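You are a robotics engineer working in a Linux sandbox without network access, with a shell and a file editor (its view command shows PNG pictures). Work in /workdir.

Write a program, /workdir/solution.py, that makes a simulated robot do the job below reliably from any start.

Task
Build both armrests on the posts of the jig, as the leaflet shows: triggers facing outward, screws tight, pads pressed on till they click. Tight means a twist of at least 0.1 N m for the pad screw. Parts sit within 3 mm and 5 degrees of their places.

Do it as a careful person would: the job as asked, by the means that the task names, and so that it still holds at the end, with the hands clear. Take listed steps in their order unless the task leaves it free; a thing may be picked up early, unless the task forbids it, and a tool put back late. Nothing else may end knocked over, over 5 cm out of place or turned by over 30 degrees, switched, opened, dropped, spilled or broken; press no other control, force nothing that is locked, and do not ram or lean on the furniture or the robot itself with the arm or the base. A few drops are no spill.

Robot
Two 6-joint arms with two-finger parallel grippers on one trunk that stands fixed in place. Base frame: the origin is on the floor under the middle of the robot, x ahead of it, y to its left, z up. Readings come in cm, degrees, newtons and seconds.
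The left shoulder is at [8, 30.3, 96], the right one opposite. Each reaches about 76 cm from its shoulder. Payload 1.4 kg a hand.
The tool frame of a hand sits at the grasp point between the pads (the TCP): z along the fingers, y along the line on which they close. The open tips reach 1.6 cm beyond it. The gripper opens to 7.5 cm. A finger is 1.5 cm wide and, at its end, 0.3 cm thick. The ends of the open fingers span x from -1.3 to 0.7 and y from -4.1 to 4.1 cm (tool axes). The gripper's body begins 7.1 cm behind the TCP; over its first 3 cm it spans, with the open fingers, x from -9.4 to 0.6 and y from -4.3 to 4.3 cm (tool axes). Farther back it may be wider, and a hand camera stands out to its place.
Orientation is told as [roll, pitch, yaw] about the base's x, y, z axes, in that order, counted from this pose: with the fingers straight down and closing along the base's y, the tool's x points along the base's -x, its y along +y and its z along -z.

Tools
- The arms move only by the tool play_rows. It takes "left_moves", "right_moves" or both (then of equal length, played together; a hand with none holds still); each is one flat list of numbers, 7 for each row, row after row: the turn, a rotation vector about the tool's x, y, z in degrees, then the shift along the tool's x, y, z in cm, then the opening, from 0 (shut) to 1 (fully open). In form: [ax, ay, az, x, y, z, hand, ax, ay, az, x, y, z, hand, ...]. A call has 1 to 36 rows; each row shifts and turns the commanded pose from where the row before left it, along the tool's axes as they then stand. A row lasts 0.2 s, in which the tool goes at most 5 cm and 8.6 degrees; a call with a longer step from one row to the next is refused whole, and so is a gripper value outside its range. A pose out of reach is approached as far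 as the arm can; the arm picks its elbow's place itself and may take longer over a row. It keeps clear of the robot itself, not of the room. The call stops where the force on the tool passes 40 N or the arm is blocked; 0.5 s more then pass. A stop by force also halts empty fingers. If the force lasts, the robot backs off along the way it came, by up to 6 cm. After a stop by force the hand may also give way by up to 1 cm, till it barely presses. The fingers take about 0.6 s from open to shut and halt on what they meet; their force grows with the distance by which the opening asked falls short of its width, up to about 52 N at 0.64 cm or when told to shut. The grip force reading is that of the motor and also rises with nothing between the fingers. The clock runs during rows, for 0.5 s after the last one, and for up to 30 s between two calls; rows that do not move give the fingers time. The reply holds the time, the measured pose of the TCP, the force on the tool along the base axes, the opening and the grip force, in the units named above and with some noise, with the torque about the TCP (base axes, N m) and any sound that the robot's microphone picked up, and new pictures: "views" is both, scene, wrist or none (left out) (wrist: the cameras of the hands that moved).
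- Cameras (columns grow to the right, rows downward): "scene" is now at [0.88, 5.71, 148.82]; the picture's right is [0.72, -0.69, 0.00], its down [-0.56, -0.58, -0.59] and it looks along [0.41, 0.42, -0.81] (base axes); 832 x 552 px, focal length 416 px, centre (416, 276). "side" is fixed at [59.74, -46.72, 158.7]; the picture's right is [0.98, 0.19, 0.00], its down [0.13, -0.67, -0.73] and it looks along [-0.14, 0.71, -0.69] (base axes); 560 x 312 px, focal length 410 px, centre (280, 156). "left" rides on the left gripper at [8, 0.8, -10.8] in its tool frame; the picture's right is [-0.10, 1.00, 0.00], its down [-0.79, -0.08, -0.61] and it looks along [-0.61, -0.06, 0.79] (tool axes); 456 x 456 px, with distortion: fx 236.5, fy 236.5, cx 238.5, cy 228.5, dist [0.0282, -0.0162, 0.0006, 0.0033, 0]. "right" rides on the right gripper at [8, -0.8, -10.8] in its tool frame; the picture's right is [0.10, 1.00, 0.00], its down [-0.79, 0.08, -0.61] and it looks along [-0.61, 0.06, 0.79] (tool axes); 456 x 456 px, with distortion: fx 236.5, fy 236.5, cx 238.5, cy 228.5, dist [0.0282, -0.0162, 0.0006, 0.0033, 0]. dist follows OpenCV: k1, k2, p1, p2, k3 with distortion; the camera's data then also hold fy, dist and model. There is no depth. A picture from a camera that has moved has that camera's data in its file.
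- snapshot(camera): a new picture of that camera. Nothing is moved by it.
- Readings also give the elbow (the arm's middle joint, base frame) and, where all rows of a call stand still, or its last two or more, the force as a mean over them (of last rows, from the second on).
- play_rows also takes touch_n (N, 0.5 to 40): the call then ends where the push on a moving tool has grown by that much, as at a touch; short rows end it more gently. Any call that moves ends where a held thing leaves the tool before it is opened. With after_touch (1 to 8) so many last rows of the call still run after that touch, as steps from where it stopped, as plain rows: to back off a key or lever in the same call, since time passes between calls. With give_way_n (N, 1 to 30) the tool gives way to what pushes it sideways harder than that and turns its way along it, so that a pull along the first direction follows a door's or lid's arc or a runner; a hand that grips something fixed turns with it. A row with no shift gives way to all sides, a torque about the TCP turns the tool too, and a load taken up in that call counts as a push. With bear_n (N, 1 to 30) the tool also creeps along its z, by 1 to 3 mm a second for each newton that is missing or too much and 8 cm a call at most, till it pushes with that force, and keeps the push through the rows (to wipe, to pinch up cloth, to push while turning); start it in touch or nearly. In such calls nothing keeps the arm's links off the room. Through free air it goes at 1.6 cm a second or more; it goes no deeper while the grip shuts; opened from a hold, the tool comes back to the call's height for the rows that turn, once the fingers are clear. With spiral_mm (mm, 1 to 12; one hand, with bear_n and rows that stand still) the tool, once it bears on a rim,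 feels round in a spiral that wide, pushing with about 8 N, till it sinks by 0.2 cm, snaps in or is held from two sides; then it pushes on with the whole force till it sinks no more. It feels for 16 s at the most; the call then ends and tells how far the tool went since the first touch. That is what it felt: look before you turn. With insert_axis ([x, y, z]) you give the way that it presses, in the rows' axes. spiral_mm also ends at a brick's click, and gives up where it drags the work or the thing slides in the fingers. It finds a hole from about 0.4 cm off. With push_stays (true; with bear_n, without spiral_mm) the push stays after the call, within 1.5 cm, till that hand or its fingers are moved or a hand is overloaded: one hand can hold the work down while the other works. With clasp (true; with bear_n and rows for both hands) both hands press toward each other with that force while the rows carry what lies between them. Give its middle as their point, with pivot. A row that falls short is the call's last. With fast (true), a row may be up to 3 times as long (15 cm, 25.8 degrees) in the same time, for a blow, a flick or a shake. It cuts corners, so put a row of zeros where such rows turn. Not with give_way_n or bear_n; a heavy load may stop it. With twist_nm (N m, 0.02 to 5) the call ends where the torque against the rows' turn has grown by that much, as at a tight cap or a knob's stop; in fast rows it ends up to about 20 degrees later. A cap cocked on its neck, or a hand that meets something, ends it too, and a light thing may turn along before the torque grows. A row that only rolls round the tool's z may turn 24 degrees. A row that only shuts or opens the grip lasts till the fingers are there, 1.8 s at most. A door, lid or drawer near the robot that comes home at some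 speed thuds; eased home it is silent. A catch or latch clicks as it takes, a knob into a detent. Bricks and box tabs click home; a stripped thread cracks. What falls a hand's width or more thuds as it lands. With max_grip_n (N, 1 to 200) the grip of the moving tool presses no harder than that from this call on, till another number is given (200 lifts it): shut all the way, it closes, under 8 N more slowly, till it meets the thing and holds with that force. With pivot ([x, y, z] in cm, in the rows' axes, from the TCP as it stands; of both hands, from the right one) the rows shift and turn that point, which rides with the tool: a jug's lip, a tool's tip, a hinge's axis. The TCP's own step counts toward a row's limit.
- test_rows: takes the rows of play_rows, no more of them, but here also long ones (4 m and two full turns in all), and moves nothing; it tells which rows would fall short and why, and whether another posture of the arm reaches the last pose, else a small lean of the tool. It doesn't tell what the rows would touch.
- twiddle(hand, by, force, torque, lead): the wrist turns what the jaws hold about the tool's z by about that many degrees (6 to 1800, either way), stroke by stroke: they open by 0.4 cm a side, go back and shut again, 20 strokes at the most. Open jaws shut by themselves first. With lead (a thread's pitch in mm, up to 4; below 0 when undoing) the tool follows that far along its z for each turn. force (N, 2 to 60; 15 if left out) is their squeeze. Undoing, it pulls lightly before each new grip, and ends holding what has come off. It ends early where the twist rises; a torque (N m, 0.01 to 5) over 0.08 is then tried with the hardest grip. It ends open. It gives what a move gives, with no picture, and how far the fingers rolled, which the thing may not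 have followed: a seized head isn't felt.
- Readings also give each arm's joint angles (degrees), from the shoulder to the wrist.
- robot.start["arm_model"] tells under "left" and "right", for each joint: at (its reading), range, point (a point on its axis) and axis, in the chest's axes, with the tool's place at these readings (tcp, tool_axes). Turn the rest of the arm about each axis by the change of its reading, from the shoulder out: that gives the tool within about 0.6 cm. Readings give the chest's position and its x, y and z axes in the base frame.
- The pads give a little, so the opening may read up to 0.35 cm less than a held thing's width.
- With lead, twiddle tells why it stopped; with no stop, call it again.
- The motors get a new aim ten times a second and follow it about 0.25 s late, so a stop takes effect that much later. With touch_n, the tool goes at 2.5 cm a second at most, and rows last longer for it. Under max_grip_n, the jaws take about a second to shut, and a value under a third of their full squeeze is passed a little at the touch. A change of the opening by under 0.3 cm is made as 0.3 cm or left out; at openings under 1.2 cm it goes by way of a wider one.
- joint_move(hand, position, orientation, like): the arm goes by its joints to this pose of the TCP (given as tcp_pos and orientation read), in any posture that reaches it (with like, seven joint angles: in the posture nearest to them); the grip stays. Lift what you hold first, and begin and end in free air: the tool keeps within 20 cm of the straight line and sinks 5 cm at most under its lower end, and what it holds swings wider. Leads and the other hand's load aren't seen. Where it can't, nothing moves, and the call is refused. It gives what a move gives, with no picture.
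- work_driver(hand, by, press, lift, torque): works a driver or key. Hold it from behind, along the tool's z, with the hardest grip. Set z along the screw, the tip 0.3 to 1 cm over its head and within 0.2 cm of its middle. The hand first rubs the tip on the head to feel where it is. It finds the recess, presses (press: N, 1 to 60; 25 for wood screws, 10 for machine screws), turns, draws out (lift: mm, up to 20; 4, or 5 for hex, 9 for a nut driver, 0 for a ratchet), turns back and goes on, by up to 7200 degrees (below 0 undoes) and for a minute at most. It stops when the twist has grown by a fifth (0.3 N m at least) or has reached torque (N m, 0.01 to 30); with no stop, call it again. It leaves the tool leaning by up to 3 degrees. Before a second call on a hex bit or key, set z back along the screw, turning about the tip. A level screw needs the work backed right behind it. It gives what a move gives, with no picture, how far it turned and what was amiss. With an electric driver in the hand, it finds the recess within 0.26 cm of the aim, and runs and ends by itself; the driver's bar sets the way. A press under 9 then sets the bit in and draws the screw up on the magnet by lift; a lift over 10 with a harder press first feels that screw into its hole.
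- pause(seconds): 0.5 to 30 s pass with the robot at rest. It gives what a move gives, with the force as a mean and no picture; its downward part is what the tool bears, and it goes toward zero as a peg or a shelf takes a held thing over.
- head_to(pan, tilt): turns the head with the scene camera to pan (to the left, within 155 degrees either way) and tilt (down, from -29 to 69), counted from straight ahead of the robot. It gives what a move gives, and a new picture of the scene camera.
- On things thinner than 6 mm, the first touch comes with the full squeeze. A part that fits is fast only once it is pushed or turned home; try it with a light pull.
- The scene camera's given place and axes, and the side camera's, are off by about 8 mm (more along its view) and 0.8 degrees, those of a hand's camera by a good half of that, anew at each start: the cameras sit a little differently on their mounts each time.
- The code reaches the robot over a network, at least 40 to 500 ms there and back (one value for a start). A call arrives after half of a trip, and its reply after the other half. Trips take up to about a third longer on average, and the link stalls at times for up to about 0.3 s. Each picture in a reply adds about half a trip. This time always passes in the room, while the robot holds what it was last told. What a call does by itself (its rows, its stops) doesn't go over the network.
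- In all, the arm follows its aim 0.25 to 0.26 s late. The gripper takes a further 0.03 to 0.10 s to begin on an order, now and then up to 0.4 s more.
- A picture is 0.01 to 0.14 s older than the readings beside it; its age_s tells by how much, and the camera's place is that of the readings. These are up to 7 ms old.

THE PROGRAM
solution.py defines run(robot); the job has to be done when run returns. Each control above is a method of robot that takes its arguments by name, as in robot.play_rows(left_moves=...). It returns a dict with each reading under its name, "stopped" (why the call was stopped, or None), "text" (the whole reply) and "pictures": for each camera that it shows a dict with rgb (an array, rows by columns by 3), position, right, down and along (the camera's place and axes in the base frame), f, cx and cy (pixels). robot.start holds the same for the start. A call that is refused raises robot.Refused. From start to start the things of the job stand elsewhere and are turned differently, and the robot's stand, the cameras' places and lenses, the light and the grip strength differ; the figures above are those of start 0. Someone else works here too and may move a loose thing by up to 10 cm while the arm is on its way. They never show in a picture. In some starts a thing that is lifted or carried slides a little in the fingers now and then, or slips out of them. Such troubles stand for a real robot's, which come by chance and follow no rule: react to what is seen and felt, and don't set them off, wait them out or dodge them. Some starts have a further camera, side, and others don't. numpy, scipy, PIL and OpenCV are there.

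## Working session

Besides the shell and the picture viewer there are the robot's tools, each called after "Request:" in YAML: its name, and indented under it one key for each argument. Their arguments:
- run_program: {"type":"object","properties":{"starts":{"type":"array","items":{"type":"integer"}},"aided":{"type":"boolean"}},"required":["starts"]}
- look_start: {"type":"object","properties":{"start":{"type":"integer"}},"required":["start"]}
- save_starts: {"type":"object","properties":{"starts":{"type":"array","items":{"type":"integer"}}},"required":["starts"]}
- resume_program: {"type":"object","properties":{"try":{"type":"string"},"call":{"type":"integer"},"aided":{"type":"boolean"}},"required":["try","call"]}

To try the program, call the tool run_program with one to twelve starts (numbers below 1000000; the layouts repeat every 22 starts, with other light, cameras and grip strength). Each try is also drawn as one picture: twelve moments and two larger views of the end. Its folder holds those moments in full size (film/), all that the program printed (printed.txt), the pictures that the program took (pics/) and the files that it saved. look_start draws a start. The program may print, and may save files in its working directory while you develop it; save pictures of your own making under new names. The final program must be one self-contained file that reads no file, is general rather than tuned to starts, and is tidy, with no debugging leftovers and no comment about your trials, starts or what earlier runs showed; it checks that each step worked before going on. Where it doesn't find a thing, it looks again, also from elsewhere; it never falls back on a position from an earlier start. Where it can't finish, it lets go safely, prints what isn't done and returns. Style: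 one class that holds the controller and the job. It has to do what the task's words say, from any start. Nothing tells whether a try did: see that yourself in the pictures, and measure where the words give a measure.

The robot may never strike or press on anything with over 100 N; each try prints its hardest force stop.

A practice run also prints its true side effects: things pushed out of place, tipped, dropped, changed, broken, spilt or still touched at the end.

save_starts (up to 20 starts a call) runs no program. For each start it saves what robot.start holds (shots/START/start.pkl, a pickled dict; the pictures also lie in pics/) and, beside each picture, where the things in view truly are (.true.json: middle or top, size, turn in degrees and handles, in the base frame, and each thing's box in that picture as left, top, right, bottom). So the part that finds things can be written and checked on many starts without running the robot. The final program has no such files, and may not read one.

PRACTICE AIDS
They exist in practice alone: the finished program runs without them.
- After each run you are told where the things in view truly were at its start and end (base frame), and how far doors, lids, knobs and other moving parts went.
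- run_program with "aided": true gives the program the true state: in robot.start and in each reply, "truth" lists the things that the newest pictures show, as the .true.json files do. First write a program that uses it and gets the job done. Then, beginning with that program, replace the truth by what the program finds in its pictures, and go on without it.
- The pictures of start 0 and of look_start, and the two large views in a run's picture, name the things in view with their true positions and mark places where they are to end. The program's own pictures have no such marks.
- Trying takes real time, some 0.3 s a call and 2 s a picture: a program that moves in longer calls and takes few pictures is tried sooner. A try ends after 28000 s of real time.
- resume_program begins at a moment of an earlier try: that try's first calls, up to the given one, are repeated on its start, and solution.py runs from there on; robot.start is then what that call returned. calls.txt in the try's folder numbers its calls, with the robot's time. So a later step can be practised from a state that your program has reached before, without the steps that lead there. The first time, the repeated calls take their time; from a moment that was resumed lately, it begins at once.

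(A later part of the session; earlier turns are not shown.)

```bash
cd /workdir; cat src/d_look.py
```

```text
    # ------------------------------------------------------------ looking

    def robot_bodies(self):
        """Both arms as they stand now; returns the hands by name, and all parts that can hide something."""
        hands, parts = {}, []
        for arm in self.arms.values():
            poses = link_poses(arm, self.joints(arm))
            hand = hands[arm.name] = body('palm', poses[3], sigma=HAND_DOUBT)
            parts += [hand, body('camera', np.eye(4), hand)] + finger_bodies(hand, arm.width)
            parts += [body(kind, pose) for kind, pose in zip(('upper arm', 'forearm', 'wrist'), poses)]
        return hands, parts

    def views(self, *arms):
        """What the cameras of these hands see now."""
        hands, parts = self.robot_bodies()
        found = []
        for arm in arms:
            picture = self.reply.get('pictures', {}).get(arm.name) or self.call('snapshot', camera=arm.name)['pictures'][arm.name]
            hand = hands[arm.name]
            view = make_view(picture, body('block', arm.mount, hand), [p for p in parts if p.kind != 'camera' or p.parent is not hand])
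            view.hand, view.hands, view.arm = hand, hands, arm
            found.append(view)
        return found

    def head_view(self, pan, tilt):
        picture = self.call('head_to', pan=float(pan), tilt=float(tilt))['pictures']['scene']
        return make_view(picture, body('block', picture_pose(picture)), self.robot_bodies()[1])

    def viewpoints(self, arm, target, near, far, gap=2.0, clear=True, count=3000):
        """Joint angles from which the hand's camera looks at a point, and the ways from the point to the camera."""
        random = self.random.uniform
        outward = np.degrees(np.arctan2(target[1] - 30 * arm.side, target[0] - 6))
        tools = (rot(Z, outward + random(-50, 50, count)) @ rot(Y, random(-85, 30, count)) @ rot(X, random(-45, 45, count))
                 @ FINGERS_DOWN @ rot(Z, random(-110, 110, count)))
        rays = unit(np.c_[random(-0.25, 0.25, count), random(-0.5, -0.3, count), np.ones(count)]) * random(near, far, (count, 1))
        cameras = tools @ arm.mount
        tools[:, :3, 3] = target - cameras[:, :3, 3] - (cameras[:, :3, :3] @ rays[..., None])[..., 0]
        q = inverse(arm, tools)
        q = q[(joint_room(q) > 2) & (q[:, 2] > 34) & (altitude(tools) > self.headroom())]
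        eyes = (forward(arm, q) @ arm.mount)[:, :3, 3]
        if clear:
            hands, parts = self.robot_bodies()
            partner = [(part, 0.2) for part in parts if hands[self.other(arm).name] in lineage(part)]
            free = ~hidden(eyes, target, partner + [(thing, -0.05) for thing in self.things if thing.kind not in SHINY])
            q, eyes = q[free], eyes[free]
        q, eyes = q[:450], eyes[:450]
        gaps = [self.clearance(arm, q[k:k + 150], max(arm.width, arm.opening)) for k in range(0, len(q), 150)]
        free = np.concatenate(gaps + [[]]) > gap
        return q[free], eyes[free] - target

    def go_and_look(self, arm, goal):
        self.travel(arm, goal, hold=3, views='wrist')
        if abs(arm.last_move.goal - self.joints(arm))[:3].max() > 1.2:
            # A late arm may still have been on its way when the picture was taken.
            self.call('pause', seconds=1)
        return self.views(arm)[0]

    def trust(self, arm, hand):
        """Till its next long move, reckon the arm's pose from where a fit has found its hand."""
        arm.base = world(hand) @ inv(hand.pose) @ arm.base

    def astir(self, arm):
        return abs(self.joints(arm) - PARKED).max() > 8

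    def park(self, *arms):
        """Swing arms out of the way; where one hems the other in, that one goes first."""
        arms = list(filter(self.astir, arms))
        if arms and self.apart(arms[0], self.joints(arms[0]), self.joints(self.other(arms[0]))) < 8 and not self.route(arms[0], PARKED, 20):
            arms = [self.other(arms[0]), arms[0]]
        for arm in arms:
            self.travel(arm, PARKED)

    # ------------------------------------------------------------ the bench

    def find_jig(self, view):
        """The jig in a picture, starting from its red clamp; None if it isn't there."""
        best, least = None, 0.6
        for spots in patches(view, (view.colour[..., 0] > 0.7) & (view.colour[..., 1] > -0.2), 40, TABLE + 2.5):
            centre = spots.mean(0)
            _, spread, axes = np.linalg.svd(spots - centre, full_matrices=False)
            length, width = spread[:2] * np.sqrt(12 / len(spots))
            if 5 < length < 12 and 1.5 < width < 4.5 and norm(centre[:2]) < 95:
                ahead = axes[0] * np.sign(axes[0] @ centre)
                jig = body('jig', flat(*centre[:2], np.degrees(np.arctan2(ahead[1], ahead[0]))), sigma=[2, 2, 2, 3, 3, 6])
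                seen, share = fit([(view, jig)], [jig], (10, 8, 6, 4, 3, 2, 2), 6)[0]
                if seen > 150 and share > least:
                    best, least = jig, share
        return best

    def set_up(self):
        """Find the jig and the driver, and note what stands round the working area."""
        self.things = [zone(np.eye(4), (10, 100, -100, 100, 0, TABLE + 10))]
        self.park(*self.arms.values())
        pan, tilt = self.robot.start['head pan, tilt']
        for turn in (0, 25, -25, 50, -50):
            view = self.head_view(pan + turn, tilt)
            jig = self.find_jig(view)
            if jig:
                break
        else:
            raise Trouble('the jig was not found')
        eye, seen = world(view.camera)[:3, 3], world(jig)
        centre = eye + (seen[:3, 3] - eye) * (TABLE - eye[2]) / (seen[2, 3] - eye[2])
        self.jig = body('jig', flat(*centre[:2], yaw_of(seen)))
        self.things += [self.jig, zone(self.jig.pose, *SURROUNDINGS)]
        self.find_driver()
        self.calibrate()
        del self.things[0]
        grid = np.array(list(itertools.product(*(np.arange(*span, 2.0) for span in WORKING_AREA.T), [0.4])))
        cells = apply(self.jig.pose, grid)
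        self.cells = cells[(np.hypot(cells[:, 0] - 6, abs(cells[:, 1]) - 30) < 76) & (cells[:, 0] > 17)]
        self.posts = [Record(side=side, parts={}, plan={}, driven={}, tight=set()) for side in (1, -1)]
        for post, kind in itertools.product(self.posts, ('column', 'plate')):
            seat = self.seats(kind, post)[0]
            post.plan[kind] = body(kind, seat.host.pose @ seat.offset)

    def overview(self):
        """The head camera's view of the working area, set true by the jig."""
        self.park(*self.arms.values())
        x, y = self.jig.pose[:2, 3]
        view = self.head_view(np.degrees(np.arctan2(y, x)) + self.random.uniform(-6, 6), 55)
        view.camera.sigma = 0.8
        fit([(view, self.jig)], self.things, (8, 6, 4, 3, 2, 2), 8)
        accept(view.camera)
        view.camera.sigma = None
        return view

    def find_driver(self):
        for _ in range(3):
            view = self.overview()
            for spots in patches(view, (view.colour[..., 1] > 0.55) & (view.colour[..., 0] < 0), 150, TABLE + 17.5):
                if norm(spots.mean(0) - self.jig.pose[:3, 3]) < 45:
                    foot = body('block', flat(*spots.mean(0)[:2], yaw_of(self.jig.pose)), sigma=[2, 2, 0.05, 0.1, 0.1, 2])
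                    pair = [body('driver', DRIVER_STOWED, foot), body('holder', np.eye(4), foot)]
                    if fit([(view, item) for item in pair], pair, (8, 6, 4, 3, 2, 2), 5)[:, 1].min() > 0.6:
                        self.driver, self.holder = (body(item.kind, world(item)) for item in pair)
                        self.things += [self.driver, self.holder]
                        return
        raise Trouble('the electric driver was not found')

    # ------------------------------------------------------------ calibration

    def calibrate(self):
        """Learn where the arms and their cameras truly are, from pictures of the jig and of the fingers."""
        records, guess = [], np.zeros(len(CALIBRATION_DOUBT))
        for arm in self.arms.values():
            self.park(self.other(arm))
            options, rays = self.viewpoints(arm, apply(self.jig.pose, [-3, 0, 3]), 22, 40, 3)
            rays, novelty, taken, fingers = unit(rays), 0, 0, []
            for opening in (7.5, 6, 4.5, 3.2) * 4:
                k = np.argmax((novelty if taken else rays[:, 2]) - 0.0015 * norm(options - self.joints(arm)))
                change = np.minimum(norm(rays - rays[k]), 0.6) + 0.003 * np.minimum(norm(options - options[k]), 100)
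                novelty = np.minimum(novelty, change) if taken else change
                arm.opening = opening
                view = self.go_and_look(arm, inverse(arm, forward(Record(side=arm.side, base=arm.base), options[k])))
                if len(fingers) < 4:
                    fingers.append((view, arm.width))
                    self.place_camera(arm, fingers)
                jig = self.sight_jig(view)
                if jig:
                    records.append(Record(arm=arm, read=arm.read, slack=arm.slack / arm.backlash.clip(1e-6), seen=inv(world(view.camera)) @ world(jig),
                                          weight=np.linalg.cholesky(np.linalg.inv(jig.covariance + np.diag(VIEW_NOISE) ** 2)).T))
                    guess = self.solve_calibration(records, guess)
                    taken += 1
                else:
                    rays[k, 2] = -9
                if taken == 10:
                    break
            if taken < 5:
                raise Trouble('the %s camera could not be calibrated' % arm.name)

    def place_camera(self, arm, pictures):
        """Find where a hand's camera sits from pictures of its fingers, given as (view, opening)."""
        results = []
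        for x, y in sorted(itertools.product((0, -0.6, 0.6), repeat=2), key=norm):
            camera = body('block', arm.given_mount @ shift(x, y), sigma=[0.4, 0.4, 0.7, 0.3, 0.3, 0.3])
            views = [Record(**{**vars(view), 'camera': camera, 'robot_parts': finger_bodies(None, width)}) for view, width in pictures]
            share = fit([(view, finger) for view in views for finger in view.robot_parts[:2]], [], (6, 4, 3, 2, 2), 6)[:, 1].mean()
            results.append((share, world(camera)))
            if share > 0.9:
                break
        arm.given_mount = max(results, key=first)[1]
        self.note('camera', len(results), max(results, key=first)[0], arm.given_mount[:3, 3])

    def sight_jig(self, view):
        """The jig as a hand's camera sees it, though the camera's pose be some degrees off; None if it can't be made out."""
        clamp, nudge = apply(self.jig.pose, [0, 0, 2.3]), np.zeros(3)
        red = patches(view, (view.colour[..., 0] > 0.7) & (view.colour[..., 1] > -0.2), 150, clamp[2])
        red = [spots for spots in red if norm(spots.mean(0) - clamp) < 7]
        if red:
            nudge = np.vstack(red).mean(0) - clamp
        for offset, turn, slide in ((0, 0, 8), (1, 0, 10), (1, 4, 10), (1, -4, 10), (1, 0, 20), (1, 8, 14), (1, -8, 14)):
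            jig = body('jig', shift(*offset * nudge) @ self.jig.pose @ rot(Z, turn), sigma=[2, 2, 2, 4, 4, 4])
            seen, share = fit([(view, jig)], [jig], (10, 8, 6, 4, 3, 2, 2), slide)[0]
            if seen > 150 and share > 0.72:
                return jig
        return None

    def solve_calibration(self, records, guess):
        """Fit joint offsets, shoulders and camera mounts so that all sightings put the jig in one place."""
        def models(x):
            away = self.jig.pose @ inv(self.jig.pose @ flat(*x[:3], 0))
            for arm, p in zip(self.arms.values(), x[3:].reshape(2, -1)):
                yield arm, Record(side=arm.side, offset=p[:6], base=away @ arm.nominal.base @ from_step(SHOULDER_SAG + p[6:12]),
                                  mount=arm.given_mount @ from_step(p[12:18]), backlash=BACKLASH + [p[18], 0, 0, 0, 0, 0])

        def misses(x):
            found = [x / CALIBRATION_DOUBT]
            for arm, model in models(x):
                own = [(r.read + model.offset + r.slack * model.backlash, r.seen, r.weight) for r in records if r.arm is arm]
                if own:
                    q, seen, weights = map(np.array, zip(*own))
                    found.append((weights @ to_step(inv(self.jig.pose) @ forward(model, q) @ model.mount @ seen)[..., None]).ravel())
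            return np.concatenate(found)

        best = least_squares(misses, guess, loss='soft_l1', f_scale=2, x_scale=CALIBRATION_DOUBT, max_nfev=15).x
        for arm, model in models(best):
            vars(arm).update(vars(model), usual_base=model.base, backlash=abs(model.backlash))
        return best

    # ------------------------------------------------------------ loose parts

    def loose(self, kind):
        return [thing for thing in self.things if thing.kind == kind and thing.loose]

    def forget(self, thing):
        self.things = [other for other in self.things if other is not thing]
        if thing.sure:
            self.last_seen, self.counted = thing.pose[:3, 3], False

    def take_stock(self, view, centre, reach):
        """Bring the list of loose parts up to date with what a view shows round a place; notes which of them it shows for sure."""
        view.hand.sigma, view.shown = None, []
        eye = world(view.camera)[:3, 3]
        earlier = [thing for thing in self.things if thing.loose and norm(thing.pose[:2, 3] - centre[:2]) < reach]
        known = [thing for thing in self.things if thing not in earlier]
        for kind in LOOKS:
            for score, pose in detect(view, kind, known, centre, reach, 4 + 4 * (kind in SHINY), 9):
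                distance = norm(pose[:3, 3] - eye)
                place = apply(inv(self.jig.pose), pose[:3, 3])
                on_trunk = pose[0, 3] < 17.5 and abs(pose[1, 3]) < 45
                if on_trunk or (place[:2] < WORKING_AREA[0]).any() or (place[:2] > WORKING_AREA[1]).any():
                    continue
                plain = bool(kind not in SHINY or distance < 32)
                sure, good = plain and score > (0.5 if kind in ('plate', 'pad', 'trigger') else 0), score > (0.25 if plain or kind == 'spring' else 0.15)
                if good and plain:
                    pose, share = recognise(view, kind, pose, known)
                    good = share > 0.55 and score + share > 1.12
                if good:
                    twin = min((t for t in earlier if t.kind == kind), key=lambda t: norm(t.pose[:2, 3] - pose[:2, 3]), default=None)
                    if twin is None or norm(twin.pose[:2, 3] - pose[:2, 3]) > (1.8 if kind in SHINY else 4):
                        twin = body(kind, pose)
                        twin.loose, twin.distance = True, np.inf
                        self.things.append(twin)
                    else:
                        earlier.remove(twin)
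                    if distance < max(twin.distance, PARTS[kind].distance + 6):
                        twin.pose, twin.distance, twin.score = pose, distance, score
                    twin.sure |= sure
                    known.append(twin)
                    view.shown += [twin] * sure
        for thing in earlier:
            middle = apply(thing.pose, [PARTS[thing.kind].middle])
            if in_view(view, middle, known)[0] and norm(middle[0] - eye) < (max(thing.distance + 10, 32) if thing.kind in SHINY else 150):
                if not thing.sure or likeness(view.colour[silhouettes(view, [thing], 0) > 0], thing.kind).mean() < 0.2:
                    self.forget(thing)
        view.hand.sigma = HAND_DOUBT
        self.note('stock', centre[:2], [(t.kind[:3], *t.pose[:2, 3].round().astype(int).tolist(), round(t.score, 2)) for t in known if t.loose and (t in view.shown or reach > 20)])

    def survey(self):
        """Take stock of the whole working area with the head camera."""
        view = self.overview()
        view.hand = Record()
        self.take_stock(view, apply(self.jig.pose, [-5, 0, 0]), 60)
        self.unseen = np.where(in_view(view, self.cells, self.things), 0.1, 1.0) + (norm((self.cells - self.last_seen)[:, :2]) < 13)

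    def examine(self, place, distance):
        """Look down on a place from close by, and take stock there; returns the view, if there is a way to one."""
        self.unseen[norm(self.cells - place) < 10] *= 0.5
        distance = max(distance, self.headroom() + 14)
        for extra in (0, 7, 15):
            options = []
            for arm in self.arms.values():
                if not arm.held:
                    q, rays = self.viewpoints(arm, place, distance - 3 + extra, distance + 3 + extra)
                    merits = np.minimum(unit(rays)[:, 2], 0.93) + 0.1 * np.sign(place[1]) * arm.side - 0.0007 * norm(q - self.joints(arm))
                    options += [(merit + self.random.uniform(0, 0.05), arm, goal) for merit, goal in zip(merits, q)]
            if options and (max(options, key=first)[0] > 0.5 or extra == 15):
                _, arm, goal = max(options, key=first)
                self.park(self.other(arm))
                arm.opening = FULL_OPENING
                view = self.go_and_look(arm, goal)
                self.take_stock(view, place, 13)
                near = (norm(self.cells - place) < 12) & (norm(self.cells - world(view.camera)[:3, 3]) < 31)
                self.unseen[near & in_view(view, self.cells, self.things)] *= 0.05
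                return view
        return None

    def look_at(self, thing):
        """See a loose thing anew from close by; returns the view and the thing, which is None if it is not there."""
        place = top_of(thing)
        for _ in range(1 + (thing.sure or thing.score > 0.4)):
            view = self.examine(place, PARTS[thing.kind].distance)
            seen = [other for other in view.shown if other.kind == thing.kind] if view else []
            if seen:
                break
        if thing not in seen:
            self.forget(thing)
        return view, min(seen, key=lambda other: norm(other.pose[:3, 3] - place), default=None)

    def locate(self, kind, count, sweep=True):
        """Look about till so many loose parts of a kind are known for sure; returns whether they are."""
        while sum(thing.sure for thing in self.loose(kind)) < count:
            guesses = [thing for thing in self.loose(kind) if not thing.sure]
            free = box_gap(np.c_[self.cells, np.zeros(len(self.cells))][:, None], *self.obstacles()) > 0.2
            hopes = (norm(self.cells[:, None] - self.cells) < 9) @ (self.unseen * free)
            if guesses:
                self.look_at(max(guesses, key=lambda thing: thing.score))
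            elif sweep and hopes.max() > 1.2:
                self.examine(self.cells[(hopes * free).argmax()], 20)
            else:
                return False
        return True
```

```bash
cd /workdir; head -c 29000 src/f_job.py
```

```text
    # ------------------------------------------------------------ handling parts

    def find(self, kind):
        """A loose part of this kind, and the close view in which it has just been seen."""
        for _ in range(6):
            if not any(thing.sure for thing in self.loose(kind)):
                self.survey()
                self.locate(kind, 1)
            known = [thing for thing in self.loose(kind) if thing.sure]
            if not known:
                break
            view, thing = self.look_at(min(known, key=lambda thing: thing.tries))
            if thing:
                return view, thing
        raise Trouble('no %s was found' % kind)

    def pick(self, arm, thing, grasp):
        kind = thing.kind
        self.park(self.other(arm))
        above = inverse(arm, shift(z=3.5) @ thing.pose @ grasp.approach)
        arm.opening = next((opening for opening in (7.5, 6, 4.5, 3) if opening > grasp.opening
                            and self.clearance(arm, above, opening) > 1), grasp.opening)
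        view = self.go_and_look(arm, above)
        others = [t for t in self.things if t is not thing]
        options, least = [], 0.5 if kind in SHINY else 0.65
        for pose in [thing.pose] + [pose for _, pose in detect(view, kind, others, thing.pose[:3, 3], 1.5, int(kind in SHINY), 9)]:
            part = resting(kind, shift(*(pose - thing.pose)[:2, 3]) @ thing.pose, 0.5, 3)
            view.hand.step = np.zeros(6)
            seen, share = fit([(view, part)], others + [part], (4, 3, 2, 2), 5)[0]
            options.append((share if seen > 5 else least, world(part), view.hand.step))
        share, pose, view.hand.step = max(options, key=first)
        self.note('pre-grasp', np.array([o[0] for o in options]), pose[:3,3]-thing.pose[:3,3], view.hand.step, pictures=[(view, [body(kind, pose)])])
        if share < least:
            self.forget(thing)
            raise Trouble('the %s is no longer where it was' % kind)
        thing.pose = pose
        self.trust(arm, view.hand)
        goal = thing.pose @ grasp.approach
        self.jaws(arm, grasp.opening)
        self.line(arm, shift(z=0.6) @ goal)
        self.settle(arm, goal, FINGERTIPS, -0.12, 0.12, 0.08)
        miss = to_step(inv(self.tool(arm)) @ goal)
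        self.jaws(arm, 0, PARTS[kind].squeeze)
        arm.held, arm.grip, arm.grip_width = thing, from_step(miss * [1, 0, 1, 0, 1, 0]) @ inv(grasp.pose), grasp.width
        arm.first_grip = arm.grip
        self.note('gripped', miss, arm.width, self.reply[arm.name + '_grasp_force'])
        self.line(arm, shift(z=3.5) @ goal, learn=0)
        if grasp.twists:
            arm.grip_width = max(arm.width, 0.7 if kind == 'screw' else grasp.width - 0.25)
        self.check_grip(arm)

    def check_grip(self, arm):
        if arm.width < 0.25:
            self.lose(arm)
        if abs(arm.width - arm.grip_width + 0.1) > 0.4:
            raise Trouble('the %s is not in the fingers as it should be' % arm.held.kind)

    def release(self, arm, way):
        """Open the fingers a little and draw the hand back."""
        arm.held = None
        self.jaws(arm, arm.width + 0.9)
        self.line(arm, shift(*way) @ self.tool(arm), learn=0, hold=2)

    def put_down(self, arm, pose):
        goal = pose @ inv(arm.grip)
        goal = shift(z=max(0, TABLE + 0.06 - apply(goal, FINGER[:, :3])[:, 2].min())) @ goal
        self.travel(arm, shift(z=3) @ goal)
        self.line(arm, shift(z=0.4) @ goal)
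        self.settle(arm, goal, FINGERTIPS, 0.1, 0.5, 0.2)
        height = apply(self.tool(arm), FINGERTIPS)[2] - apply(goal, FINGERTIPS)[2]
        self.probe(arm, FINGERTIPS, height + 0.1, height - 0.2)
        arm.held.pose, arm.held.distance = pose, np.inf
        self.release(arm, [0, 0, 3.5])

    def set_aside(self, arm):
        """Put what the hand holds back on the table: level if it can be, or else with the hand turned as it was at the pick."""
        stages, spheres = self.staging_poses(arm.held), box_beads(BOXES[arm.held.kind])
        slid = to_step(arm.grip @ inv(arm.first_grip)) * [1, 0, 1, 0, 1, 0]
        arm.grip = from_step(slid * (arm.held.kind not in SHINY)) @ arm.first_grip
        if not np.isfinite(self.put_costs(arm, arm.held, stages, [grasp(inv(arm.grip), arm.width)], 3.2).min()):
            now, then = (place_beads(stages[0] @ inv(arm.first_grip) @ grip, spheres)[:, 2].min() for grip in (arm.grip, arm.first_grip))
            stages, arm.grip = shift(z=max(then - now, 0)) @ stages, arm.first_grip
        self.put_down(arm, stages[self.best_pose(arm, shift(z=0.3) @ stages, 3.2)])

    def tip_out(self, arm, end, away):
        """Tilt the held plate over a free spot, clear of a place, so that what lies in it slides off one end."""
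        stages = self.staging_poses(arm.held)
        stages = stages[norm(stages[:, :2, 3] - away[:2]) > 10]
        options, boxes = [], self.obstacles([arm.held])
        for side, low in itertools.product((1, -1), repeat=2):
            corner = shift(2 * side, 7 * low)
            tilts = np.array([shift(z=0.7) @ shift(x=2 * side) @ rot(X, -low * angle) @ rot(Y, side * min(angle, 18)) @ inv(corner)
                              for angle in range(0, 61, 10)])
            poses = stages[:, None] @ tilts
            costs = self.put_costs(arm, arm.held, poses.reshape(-1, 4, 4), [grasp(inv(arm.grip), arm.width)], 1).reshape(len(stages), -1)
            room = box_gap(np.c_[apply(stages, [0, 3 * low, 0.5]), np.zeros(len(stages))][:, None], *boxes)
            for path, cost in zip(poses, costs.max(1) + (low != end) + 0.2 * np.maximum(9 - room, 0) + self.random.uniform(0, 0.6, len(stages))):
                options.append((cost, path @ inv(arm.grip)))
        for cost, path in sorted(options, key=first)[:40]:
            if np.isfinite(cost) and self.clearance(arm, inverse(arm, path), partner=False).min() > 0.4:
                self.travel(arm, shift(z=2.5) @ path[0])
                self.drive(arm, inverse(arm, path).repeat(2, 0), learn=0)
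                self.play(arm, [arm.aim + (-1) ** k * np.array([0, 0, 0, 1.5, 1.5, 4]) for k in range(8)] + [arm.aim], hold=3)
                self.note('tipped', cost, arm.held.pose[:3, 3])
                self.line(arm, shift(z=1) @ path[-1], learn=0)
                return
        raise Trouble('there is no room to tip the plate out')

    def post_observer(self, arm, seat):
        """Bring the other hand's camera to where it best adds to what this hand's camera tells of the held part."""
        observer, part, marks = self.other(arm), arm.held, np.array(PARTS[arm.held.kind].marks)
        observer.opening = FULL_OPENING
        hands, parts = self.robot_bodies()
        parts = [piece for piece in parts if hands[arm.name] in lineage(piece)]

        def telling(viewer, q):
            camera = body('block', forward(viewer, q) @ viewer.mount)
            blockers = [piece for piece in parts if piece.kind != 'camera' or viewer is observer]
            return information(Record(**{**vars(viewer.lens), 'camera': camera, 'robot_parts': blockers}), part, self.things)

        def doubt(q):
            covariance = np.linalg.inv(own + telling(observer, q))
            levers = np.vstack([np.c_[np.eye(3), np.radians(np.cross(np.eye(3), mark)).T] for mark in marks])
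            return np.diag(levers @ covariance @ levers.T) @ np.tile([1, 1, 0.3], len(marks))

        own = telling(arm, self.joints(arm)) + np.diag(np.array([0.3, 0.3, 0.3, 4, 4, 4]) ** -2.0)
        for near, far in ((13, 22), (20, 34)):
            options, rays = self.viewpoints(observer, apply(world(part), marks.mean(0)), near, far, clear=False)
            steep = unit(rays)[:, 2]
            good = (steep > 0.2) & (norm(options - self.joints(observer)) > 25)
            for height in (seat.part.stand, seat.part.entry + 3.5):
                good &= self.apart(observer, options, inverse(arm, self.over(arm, seat, height))) > 1.5
            merits = [doubt(q) * (1 + 6 * max(seat.part.steep - rise, 0)) for q, rise in zip(options[good][:70], steep[good])]
            for goal in options[good][np.argsort(merits)[:25 * (len(merits) > 3)].astype(int)]:
                if self.route(observer, goal, 0):
                    self.travel(observer, goal)
                    return

    def measure(self, arm):
        """Find from both hands' cameras how the held part sits in the fingers, and where the hands are against the jig."""
        views = self.views(arm, self.other(arm))
        hand, shiny = views[0].hand, arm.held.kind in SHINY
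        grip, doubt, pivot = arm.grip, GRIP_DOUBT, shift(*FINGERTIPS)
        if shiny:
            # Coils and threads are hard to make out, so each look starts afresh from how they were at the pick.
            grip = arm.first_grip
            doubt, pivot = AXIAL_GRIP_DOUBT, pivot @ rot(Y, np.degrees(np.arctan2(grip[0, 2], grip[2, 2])))
        fixed = [thing for thing in self.things if not thing.loose and thing.kind in ('jig', 'column', 'trigger', 'plate', 'holder')]
        fingers = [part for part in views[1].robot_parts if part.kind == 'finger' and part.parent is hand]

        def sight(swing, wide):
            held = loosened(arm.held.kind, pivot @ rot(Y, swing) @ inv(pivot) @ grip, np.multiply(doubt, [wide, 1, wide, 1, wide, 1]), pivot, hand)
            bodies = [thing if thing is self.jig else loosened(thing.kind, thing.usual, SEAT_DOUBT, thing.usual @ shift(*PARTS[thing.kind].middle))
                      for thing in fixed]
            others = bodies + [held] + [thing for thing in self.things if thing not in fixed + [arm.held]]
            for view in views:
                view.hand.step = np.zeros(6)
            fit([(views[1], item) for item in bodies], others, (4, 3), 4)
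            carried = [(view, held) for view in views] + [(views[1], finger) for finger in fingers]
            search(carried + [(views[0], item) for item in bodies], others, [hand, held.parent], reach=16 if wide == 1 else 28)
            results = fit(carried + [(view, item) for view in views for item in bodies], others, (3, 3, 2, 2))
            self.note('measured', results[:4], held.parent.step, hand.step, views[1].hand.step, np.array([overall(results[4 + k::len(bodies)]) for k in range(len(bodies))]),
                      pictures=[(view, bodies + [held] + fingers) for view in views])
            return overall(results[:2]), world(held), list(map(world, bodies)), [view.hand.step for view in views]

        outcomes = [sight(0, 1)]
        for swing in (0, -12, 12, -24, 24, -36, 36):
            if not shiny and max(outcomes, key=first)[0] < 0.7:
                outcomes.append(sight(swing, 3))
        share, pose, poses, steps = max(outcomes, key=first)
        if not shiny and share < 0.5:
            raise Trouble('the %s cannot be made out in the fingers' % arm.held.kind)
        for thing, found in zip(fixed, poses):
            thing.pose = found
        for view, step in zip(views, steps):
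            view.hand.step = step
            self.trust(view.arm, view.hand)
        arm.grip, arm.held.pose = inv(world(hand)) @ pose, pose

    def miss(self, arm, seat):
        """Where the leading point of the held part is, counted from its place."""
        mark = PARTS[arm.held.kind].marks[0]
        return apply(inv(seat.host.pose) @ self.tool(arm) @ arm.grip, mark) - apply(seat.offset, mark)

    def over(self, arm, seat, height, aside=(0, 0)):
        """The tool pose that holds the part over its seat."""
        return seat.host.pose @ shift(*aside, height) @ seat.offset @ inv(arm.grip)

    def tip(self, arm):
        return apply(arm.grip, PARTS[arm.held.kind].marks[0])

    def hover(self, arm, seat, height, aside=(0, 0), highest=0.7, lowest=0.12, looks=4):
        """Bring the held part, by eye, to where a dip of the shoulder lands it at this height over its seat."""
        part = seat.part
        for _ in range(looks):
            self.settle(arm, self.over(arm, seat, height, aside), self.tip(arm), lowest, highest, part.aim, 4, part.turn)
            self.measure(arm)
            self.note('hover', self.miss(arm, seat), to_step(inv(seat.host.pose @ seat.offset) @ arm.held.pose)[3:])
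            if self.settle(arm, self.over(arm, seat, height, aside), self.tip(arm), lowest - 0.07, highest + 0.2, 1.25 * part.aim, 0, 1.5 * part.turn):
                return

    def approach(self, arm, seat):
        """Carry the held part to just over its seat, with the other hand's camera looking on."""
        self.travel(arm, self.over(arm, seat, seat.part.entry + 1.5))
        self.check_grip(arm)
        self.post_observer(arm, seat)
        self.measure(arm)
        self.line(arm, self.over(arm, seat, seat.part.entry + 0.7))

    def feel_about(self, arm, seat):
        """Places round a seat's middle to try in turn; every few tries the onlooking camera moves to a new spot."""
        for count, aside in enumerate(SEARCH):
            if count % 3 == 2:
                self.post_observer(arm, seat)
                self.measure(arm)
            yield aside

    def upper_hole(self, seat):
        """How far the plate's hole lies beside a screw's seat in the column."""
        spots = apply(inv(seat.host.pose) @ seat.post.parts['plate'].pose, PARTS['plate'].marks)
        return min(spots[:, :2] - seat.offset[:2, 3], key=norm)

    def enter(self, arm, seat, release=None):
        """Feel the held part into the mouth of its seat, and on to the height at which it is to be let go, if one is given."""
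        part, screw = seat.part, arm.held.kind == 'screw'
        self.approach(arm, seat)
        for aside in self.feel_about(arm, seat):
            # As the wrist yields, a screw's tip skids the way that the fingers point.
            aim = aside + 0.6 * self.upper_hole(seat) - 0.11 * (inv(seat.host.pose) @ self.tool(arm))[:2, 2] if screw else aside
            self.hover(arm, seat, part.mouth, aim, 0.7 + part.entry - part.mouth, 0.12 + part.entry - part.mouth)
            height = self.miss(arm, seat)[2]
            self.probe(arm, self.tip(arm), height - part.mouth + 0.33, height - part.entry - 0.1)
            self.note('probed', self.miss(arm, seat), np.array(aim, float))
            if self.sink(arm, seat, release):
                return
            for radius in part.rubs:
                self.measure(arm)
                centre = aside + self.upper_hole(seat) if screw and self.miss(arm, seat)[2] > part.entry - 0.12 else aside
                before = self.miss(arm, seat)
                self.scrub(arm, self.tip(arm), apply(self.over(arm, seat, 0, centre), self.tip(arm)), radius)
                self.note('rubbed', before, np.array(centre, float), self.miss(arm, seat))
                if self.sink(arm, seat, release):
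                    return
            self.hoist(arm, self.tip(arm), part.entry + 0.45 - self.miss(arm, seat)[2])
        raise Trouble('the %s does not go in' % arm.held.kind)

    def sink(self, arm, seat, release):
        """Whether the held part is in the mouth of its seat and goes on to the height of its release."""
        height = self.miss(arm, seat)[2]
        if height > seat.part.mouth - 0.16:
            return False
        if release and height > release + 0.1:
            self.probe(arm, self.tip(arm), height - release, 0)
        return not release or self.miss(arm, seat)[2] < min(release + 0.25, seat.part.mouth - 0.22)

    def seat_pad(self, arm, seat):
        """Hook the pad's pocket over one corner of the plate, draw it against the plate's end and side, and level it."""
        def askew(side, end, roll, pitch, across, along, height=0):
            return (seat.host.pose @ seat.offset @ shift(-1.9 * side, 7 * end, 1.1 + height) @ rot(Y, side * roll) @ rot(X, -end * pitch)
                    @ shift(side * (1.9 + across), end * (along - 7)) @ inv(arm.grip))

        self.approach(arm, seat)
        corners = sorted(itertools.product((1, -1), repeat=2), key=lambda signs: -joint_room(inverse(arm, askew(*signs, 6, 2.5, 0, 0, 0.9))))
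        for side, end in corners:
            point, axes = self.tip(arm), (seat.host.pose @ seat.offset)[:3, :3] * [side, end, 1]
            self.line(arm, askew(side, end, 6, 2.5, 0.3, 0.3, 0.9))
            self.settle(arm, askew(side, end, 6, 2.5, 0.3, 0.3), point, 0.6, 1.1, 0.08, 4, 0.6)
            for pose, force in (((6, 2.5, 0.3, 0.3), [0, 0, -3]), ((6, 2.5, 0.3, 0), [0, -3, -2.5]), ((6, 0, 0.3, 0), [0, -2.5, -3]),
                                ((6, 0, 0, 0), [-4, 0, -3]), ((0, 0, 0, 0, -0.5), [-3, 0, -5]), ((0, 0, 0, 0, -0.9), [0, 0, -6])):
                self.lean(arm, askew(side, end, *pose), point, axes @ force)
            self.lean(arm, self.tool(arm), point, [0, 0, -1], 2)
            self.measure(arm)
            self.note('pad', self.misfit(arm.held, seat))
            if (self.misfit(arm.held, seat) < [0.5, 0.55]).all():
                return
            self.line(arm, self.over(arm, seat, seat.part.entry + 0.8), learn=0)
            self.check_grip(arm)
            self.measure(arm)
        raise Trouble('the pad does not go onto its plate')

    def press_home(self, pad):
        """Press on the middle of a pad with shut fingers, harder each time, till it clicks."""
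        top, options = apply(pad.pose, [0, 0, PAD_HEIGHT]), []
        tools = np.array([pinch(*top, heading, tilt) for heading in range(-80, 81, 10) for tilt in range(0, 61, 4)])
        for arm in self.arms.values():
            for tool, cost in zip(tools, self.grasp_costs(arm, pad, tools, 0, 2.5)):
                if np.isfinite(cost):
                    q = inverse(arm, tool)
                    way = apply(tool, FINGER_ENDS) - link_poses(arm, q)[2][:3, 3]
                    force = np.r_[way[:2] / max(-way[2], norm(way[:2]) / 0.4), -1]
                    options.append((cost + 30 * abs(self.lead(arm, q, (FINGER_ENDS, force))).max(), arm, tool, force))
        if not options:
            raise Trouble('no hand reaches the top of the pad')
        cost, arm, tool, force = min(options, key=first)
        self.note('press', cost, arm.name, inverse(arm, tool), force)
        self.park(self.other(arm))
        self.travel(arm, shift(z=2.5) @ tool)
        self.jaws(arm, 0, 20)
        self.line(arm, shift(z=-0.2) @ tool, learn=0)
        for newtons in (18, 22, 26, 30, 34, 38):
            self.bear(arm, inverse(arm, tool), FINGER_ENDS, 5)
            self.lean(arm, tool, FINGER_ENDS, newtons * force, 4, 2)
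            self.note('  pressed', newtons, apply(self.tool(arm), FINGER_ENDS) - apply(tool, FINGER_ENDS), self.reply[arm.name + '_wrist_force'])
            self.lean(arm, tool, FINGER_ENDS, [0, 0, -3], 3, 0)
            if self.heard('snap'):
                break
        self.line(arm, shift(z=2.5) @ tool, learn=0)
        if not self.heard('snap'):
            raise Trouble('the pad did not click')

    def heard(self, word):
        return any(word in sound for sound in self.sounds)

    def insert(self, arm, seat, grasp):
        """Put the held part into its seat and let go of it; if it does not rest there as it should, take it again."""
        thing, self.sounds = arm.held, []
        for attempt in range(3):
            if attempt:
                thing.pose = flat(*thing.pose[:2, 3], yaw_of(thing.pose), max(thing.pose[2, 3], (seat.host.pose @ seat.offset)[2, 3] + grasp.release))
                self.pick(arm, thing, grasp)
            if thing.kind == 'pad':
                self.seat_pad(arm, seat)
            else:
                self.enter(arm, seat, grasp.release)
            if thing.kind == 'column':
                self.slide_down(arm, seat)
            elif thing.kind == 'plate':
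                self.hover(arm, seat, 0.35, highest=0.13, lowest=-0.13, looks=6)
            self.note('down', self.miss(arm, seat))
            self.release(arm, [0, 0, 3.5])
            if self.seated(arm, thing, seat):
                found = to_step(inv(seat.host.pose @ seat.offset) @ thing.pose) * [1, 1, 0, 0, 0, 1] * (thing.kind in ('trigger', 'plate'))
                thing.pose = thing.usual = seat.host.pose @ seat.offset @ from_step(found) @ shift(z=seat.part.stand)
                thing.loose, seat.post.parts[seat.name] = False, thing
                return
        self.forget(thing)
        raise Trouble('the %s does not stay in its seat' % thing.kind)

    def seated(self, arm, thing, seat):
        """Whether a part is seen to rest in its seat; in doubt, the hand's camera looks again from elsewhere."""
        part, let_go = seat.part, thing.pose
        for look in range(3):
            if look:
                options, rays = self.viewpoints(arm, top_of(thing), part.distance - 4, part.distance + 6)
                if len(options):
                    self.travel(arm, options[np.argmax(unit(rays)[:, 2] + self.random.uniform(0, 0.4, len(options)))], hold=3)
            views, results = self.views(arm, self.other(arm)), []
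            for guess, roam in ((seat.host.pose @ shift(z=part.stand) @ seat.offset, 0), (let_go, 0), (let_go, 2)):
                results.append(self.inspect(thing, views, guess, roam))
                share, thing.pose = max(results, key=first)
                beside, over = self.misfit(thing, seat)
                self.note('INSERTED', thing.kind, share, self.misfit(thing, seat))
                if share > (0.45 if thing.kind in SHINY else 0.6) and beside < part.play and over < part.stand + 0.4:
                    return True
        return False

    def misfit(self, thing, seat):
        """How far the marks of a part lie beside their places at the most, and how far over them."""
        marks = PARTS[thing.kind].marks
        misses = apply(inv(seat.host.pose) @ thing.pose, marks) - apply(seat.offset, marks)
        return np.array([norm(misses[:, :2]).max(), misses[:, 2].max()])

    def inspect(self, thing, views, guess, roam):
        """How much of a part's outline is seen where it has come to rest on the jig, and its pose. It is sought near a guess."""
        part = loosened(thing.kind, guess, [0.3, 0.3, 0.5, 4, 4, 4], guess @ shift(*PARTS[thing.kind].middle))
        fixed = [t for t in self.things if not t.loose and t.kind in ('jig', 'column', 'trigger', 'plate') and t is not thing]
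        others = [part] + [t for t in self.things if t is not thing]
        if roam:
            search([(view, part) for view in views], others, [part.parent], roam, 24)
        results = fit([(view, item) for item in [part] + fixed for view in views], others, (5, 4, 3, 2, 2), 3)[:2]
        self.note('inspected', results, part.parent.step, pictures=[(view, [part]) for view in views])
        return overall(results), world(part)

    def seats(self, kind, post, hole=0):
        """The poses in which a part may go onto a post; hole tells a screw's place along the column's top."""
        height, yaws = SEATS[kind]
        if kind == 'column':
            host, offsets = self.jig, [shift(0, 7 * post.side, height) @ rot(Z, 90 * post.side)]
        else:
            host = {**post.plan, **post.parts}['plate' if kind == 'pad' else 'column']
            height -= post.driven.get(hole, 0)
            offsets = [shift(1.35 * (kind == 'trigger'), hole, height) @ rot(Z, yaw) for yaw in yaws]
        return [Record(post=post, name=hole or kind, part=PARTS[kind], host=host, offset=offset) for offset in offsets]

    def open_seats(self, kind):
        """The seats that a part of this kind may take next. Of a post's screws the far one comes first, so no hand passes over one."""
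        seats = []
        for post in self.posts:
            for name in [name for name in (holes(post) if kind == 'screw' else [kind]) if name not in post.parts][:1]:
                seats += self.seats(kind, post, name if kind == 'screw' else 0)
        return seats

    # ------------------------------------------------------------ the driver

    def draw_driver(self, screws):
        """Take the driver from its holder, with the arm and the grasp that reach all screws; each is a list of seats."""
        grasps = GRASPS['driver']

        def costs(arm):
            return self.put_costs(arm, self.driver, [self.driver.pose], grasps, 7.5)[0] + sum(
                self.put_costs(arm, self.driver, [seat.host.pose @ seat.offset for seat in seats], grasps, 2.5).min(0) for seats in screws)

        cost, arm, grasp = min(((cost, arm, grasp.pose) for arm in self.arms.values() for cost, grasp in zip(costs(arm), grasps)), key=first)
        if not np.isfinite(cost):
            raise Trouble('no grasp of the driver reaches all screws')
        self.park(self.other(arm))
        arm.opening = FULL_OPENING
        view = self.go_and_look(arm, self.driver.pose @ grasp @ shift(z=-6))
        foot = body('block', self.holder.pose, sigma=[0.6, 0.6, 0.05, 0.1, 0.1, 2])
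        pair = [body('driver', DRIVER_STOWED, foot), body('holder', np.eye(4), foot)]
        results = fit([(view, item) for item in pair], pair, (6, 4, 3, 2, 2), 10)
        self.note('driver', cost, results, foot.step, view.hand.step, pictures=[(view, pair[::-1])])
        if results[0, 1] < 0.5:
            raise Trouble('the driver is not in its holder')
        self.driver.pose, self.holder.pose = map(world, pair)
        self.holder.usual = self.holder.pose
        self.trust(arm, view.hand)
        goal = self.driver.pose @ grasp
        self.line(arm, goal)
        self.settle(arm, goal, FINGERTIPS, -0.15, 0.15, 0.08)
        self.jaws(arm, 0)
        start, arm.aim = self.tool(arm), arm.read.copy()
        arm.held, arm.grip, arm.grip_width = self.driver, inv(start) @ self.driver.pose, grasps[0].width
        self.note('gripped', to_step(inv(goal) @ start), arm.width)
        self.check_grip(arm)
        for rise in range(1, 9):
            self.line(arm, shift(z=rise) @ start, learn=0)
            self.note('  drawn', rise, to_step(inv(self.holder.pose) @ self.driver.pose), self.reply[arm.name + '_wrist_force'])
            if self.tool(arm)[2, 3] < start[2, 3] + rise - 2.5:
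                raise Trouble('the driver sticks in its holder')
        return arm

    def set_bit(self, arm, seat):
        """Put the bit into a screw's recess."""
        self.approach(arm, seat)
        for aside in self.feel_about(arm, seat):
            self.hover(arm, seat, seat.part.mouth, aside, lowest=0.2)
            height = self.miss(arm, seat)[2]
            self.probe(arm, self.tip(arm), height - seat.part.stand + 0.15, height - seat.part.entry - 0.1)
            self.measure(arm)
            miss = self.miss(arm, seat)
            self.note('bit', miss)
            if norm(miss[:2] - aside) < 0.17 and miss[2] < seat.part.mouth - 0.16:
                return
            self.hoist(arm, self.tip(arm), seat.part.entry + 0.5 - miss[2])
        raise Trouble('the bit does not find the screw')

    def run_screw(self, arm, seat):
        """Press the driver on till its clutch clicks; returns whether the screw is tight."""
        start, height = self.tool(arm), self.miss(arm, seat)[2]
        force, most, heights, twists, self.sounds = 11.0, 15.0, [], [], []
        self.bear(arm, inverse(arm, start), self.tip(arm), 6)
        for _ in range(30):
            q = inverse(arm, shift(z=max(self.miss(arm, seat)[2] - height, -1.4)) @ start)
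            while self.bear(arm, q, self.tip(arm), force)['stopped'] and force > 8:
                force = most = force - 0.75
            reply = self.call('pause', seconds=2)
            heights.append(self.miss(arm, seat)[2])
            twists.append(reply[arm.name + '_moment'][2])
            self.note('  run', force, self.miss(arm, seat), twists[-1], reply[arm.name + '_wrist_force'])
            if self.heard('click') or norm(self.miss(arm, seat)[:2]) > 0.8 or len(heights) > 8 and heights[-9] - heights[-1] < 0.04:
                break
            if len(heights) > 1 and heights[-2] - heights[-1] < 0.08:
                force = min(force + 0.75, most)
        twisted = self.heard('click') or np.mean(twists[-3:]) - np.percentile(twists, 10) > 0.22
        self.bear(arm, q, self.tip(arm), 3)
        # The twist that is left in the bit wedges it in the recess.
        centre = apply(self.tool(arm), self.tip(arm))
        unwound = shift(*centre) @ rot(Z, 8) @ shift(*-centre) @ self.tool(arm)
        self.line(arm, unwound, learn=0, push=(self.tip(arm), [0, 0, -3]))
        self.measure(arm)
        miss = self.miss(arm, seat)
        self.note('run', twisted, miss, self.reply[arm.name + '_moment'])
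        seated = norm(miss[:2]) < 0.45
        if seated:
            seat.post.driven[seat.name] = np.clip(seat.part.stand - miss[2] + seat.post.driven.get(seat.name, 0), 0, 0.75)
        for turn in (0, 5, -5, 10):
            self.line(arm, shift(z=2.5) @ shift(*centre) @ rot(Z, turn) @ shift(*-centre) @ unwound, learn=0)
            self.note('  out', self.miss(arm, seat))
            if self.miss(arm, seat)[2] > miss[2] + 1.2:
                re
```

```bash
cd /workdir; tail -c +29001 src/f_job.py; cat src/g_main.py
```

```text
turn twisted and seated and seat.post.driven[seat.name] > 0.42
        raise Trouble('the bit sticks in the screw')

    def slide_down(self, arm, seat):
        """Let the held part slide down its guide till it stops."""
        for _ in range(12):
            height = self.miss(arm, seat)[2]
            self.line(arm, self.over(arm, seat, max(height - 1, -0.2)), step=0.3, learn=0.3 * (height > 1), push=(self.tip(arm), [0, 0, -0.5]))
            self.note('  slid', self.miss(arm, seat), self.reply[arm.name + '_wrist_force'])
            if self.miss(arm, seat)[2] > height - 0.05:
                return

    def stow_driver(self, arm):
        seat = Record(part=PARTS['driver'], host=self.holder, offset=DRIVER_STOWED)
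        self.enter(arm, seat)
        self.slide_down(arm, seat)
        self.note('stowed', self.miss(arm, seat))
        arm.held = None
        self.jaws(arm, FULL_OPENING)
        self.line(arm, self.tool(arm) @ shift(z=-6), learn=0)
        self.driver.pose = self.holder.pose @ DRIVER_STOWED

    # ------------------------------------------------------------ the job

    def lacking(self, kind):
        """How many parts of a kind are still to be mounted."""
        return PARTS[kind].count - sum(part.kind == kind for post in self.posts for part in post.parts.values())

    def take_inventory(self):
        """Find all loose parts; a screw may also lie in a plate."""
        self.survey()
        for kind in ('column', 'pad', 'plate', 'trigger', 'spring'):
            self.locate(kind, self.lacking(kind))
        if not self.locate('screw', self.lacking('screw'), sweep=False):
            riders = 0
            for plate in self.loose('plate'):
                view, plate = self.look_at(plate)
                riders += bool(plate and self.rider(view, plate))
            if not self.locate('screw', self.lacking('screw') - riders):
                self.doubtful = self.loose('plate')
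        self.things = [thing for thing in self.things if thing.sure or not thing.loose]
        self.counted = True

    def rider(self, view, plate):
        """The end of a plate near which a screw lies in it, or 0."""
        if sum(thing.sure for thing in self.loose('screw')) >= self.lacking('screw') or plate.tries > 4:
            return 0
        strength, place = clutter(view, plate, [thing for thing in self.things if thing is not plate])
        self.note('clutter', strength, place, pictures=[(view, [plate])])
        return np.copysign(1, place) if strength > 0.14 or plate in self.doubtful else 0

    def gather(self, step):
        """Bring those parts of later steps into the open that the growing armrests would put out of reach."""
        for thing in [thing for thing in self.things if thing.loose and thing.sure and thing.tries < 3]:
            before = STEPS[:STEPS.index(thing.kind)]
            if step not in before or thing not in self.things or norm(thing.pose[:2, 3] - self.jig.pose[:2, 3]) > 28:
                continue
            present, grasps = self.things, list(twisted_grasps(thing))
            self.things = [other for other in present if not (other.loose and other.kind in before)] + [
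                part for post in self.posts for kind, part in post.plan.items() if kind in before]
            later = self.pick_costs(thing, grasps).min()
            self.things = present
            if later > 1.3 and later > self.pick_costs(thing, grasps).min() + 0.3:
                self.note('GATHER', thing.kind, thing.pose[:2, 3], later)
                self.carry(*self.look_at(thing), False)

    def carry(self, view, thing, direct=True):
        """Take a part that a view has just shown one move nearer to its seat."""
        if thing is None:
            raise Trouble('a part is no longer where it was')
        thing.tries += 1
        end = self.rider(view, thing) if thing.kind == 'plate' and direct else 0
        move = self.choose_move(thing, self.open_seats(thing.kind), direct and not end)
        self.note('MOVE', thing.kind, thing.pose[:2, 3], move.arm.name, move.cost, move.seat and (move.seat.post.side, move.seat.name), bool(move.grasp.twists), inverse(move.arm, thing.pose @ move.grasp.approach), inverse(move.arm, move.target @ move.grasp.pose))
        self.pick(move.arm, thing, move.grasp)
        if move.seat:
            self.insert(move.arm, move.seat, move.grasp)
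            return
        if end:
            self.doubtful = [plate for plate in self.doubtful if plate is not thing]
            self.tip_out(move.arm, end, move.target[:3, 3])
        self.put_down(move.arm, move.target)
        if end:
            self.survey()
            self.locate('screw', self.lacking('screw'), sweep=False)

    def free_hands(self):
        """Draw the hands back from whatever they are near, and put away what they hold."""
        for arm in self.arms.values():
            for _ in range(5):
                if self.clearance(arm, self.joints(arm), partner=False) < 1:
                    higher = inverse(arm, shift(z=2) @ self.tool(arm))
                    self.drive(arm, [higher if joint_room(higher) > 0 else self.joints(arm) - [0, 2, 0, 0, 0, 0]], learn=0)
        for arm in self.arms.values():
            if arm.held and arm.width < 0.25:
                self.lose(arm)
            elif arm.held is self.driver is not None:
                self.stow_driver(arm)
            elif arm.held:
                self.park(self.other(arm))
                self.set_aside(arm)

    def mount(self, kind):
        for post in self.posts:
            for part in post.parts.values():
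                part.pose = part.usual
        self.gather(kind)
        self.carry(*self.find(kind))

    def press_pad(self, post):
        self.press_home(post.parts['pad'])
        post.tight.add('pad')

    def tighten(self):
        """Drive home all screws that are not yet tight."""
        screws = [(post, hole) for post in self.posts for hole in holes(post) if hole not in post.tight]
        arm = self.draw_driver([self.seats('bit', *screw) for screw in screws])
        for post, hole in screws:
            for _ in range(3):
                seats = self.seats('bit', post, hole)
                seat = seats[self.best_pose(arm, [seat.host.pose @ seat.offset for seat in seats], seats[0].part.entry + 1.5)]
                self.set_bit(arm, seat)
                if self.run_screw(arm, seat):
                    post.tight.add(hole)
                    self.note('TIGHT', post.side, hole)
                    break
            else:
                raise Trouble('a screw does not come tight')
        self.stow_driver(arm)

    def to_do(self):
        """What is left of the job, in the leaflet's order: for each step its name and the action that takes it further."""
        if not self.posts:
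            return [('find the jig and build the armrests', self.set_up)]
        steps = [('find the parts', self.take_inventory)] * (not self.counted)
        for kind in STEPS:
            if kind == 'pad':
                steps += [('tighten the screws', self.tighten)] * any(set(holes(post)) - post.tight for post in self.posts)
                steps += [('press a pad home', partial(self.press_pad, post)) for post in self.posts if 'pad' in set(post.parts) - post.tight]
            if self.open_seats(kind):
                steps.append(('mount a %s' % kind, partial(self.mount, kind)))
        return steps + [('take the hands clear', partial(self.park, *self.arms.values()))] * any(map(self.astir, self.arms.values()))

    def progress(self):
        return sum(len(post.parts) + len(post.tight) for post in self.posts)

    def build(self):
        """Work through the steps; after a setback, tidy up, look at the bench anew and go on."""
        best, idle, upset = 0, 0, False
        while self.to_do() and idle < 24 and self.setbacks < 9:
            name, action = self.to_do()[0]
            try:
                if upset and self.posts:
                    self.free_hands()
                upset = False
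                action()
            except (Trouble, self.robot.Refused) as trouble:
                print('Setback while trying to %s: %s' % (name, trouble))
                self.note('TROUBLE', trouble)
                self.setbacks, self.counted, upset = self.setbacks + 1, False, True
            self.checkpoint('%04d' % self.n)
            idle += 1
            if self.progress() > best:
                best, idle, self.setbacks = self.progress(), 0, 0

    def run(self):
        try:
            self.build()
        finally:
            left = [name for name, _ in self.to_do()]
            if left:
                self.let_go()
            print('Not done: %s.' % '; '.join(left) if left else 'Both armrests are built.')

    def let_go(self):
        """Put away what the hands hold and take them clear; failing that, open them where they are."""
        for _ in range(2):
            try:
                self.free_hands()
                self.park(*self.arms.values())
                return
            except (Trouble, self.robot.Refused) as trouble:
                print('Setback while letting go: %s' % trouble)
```

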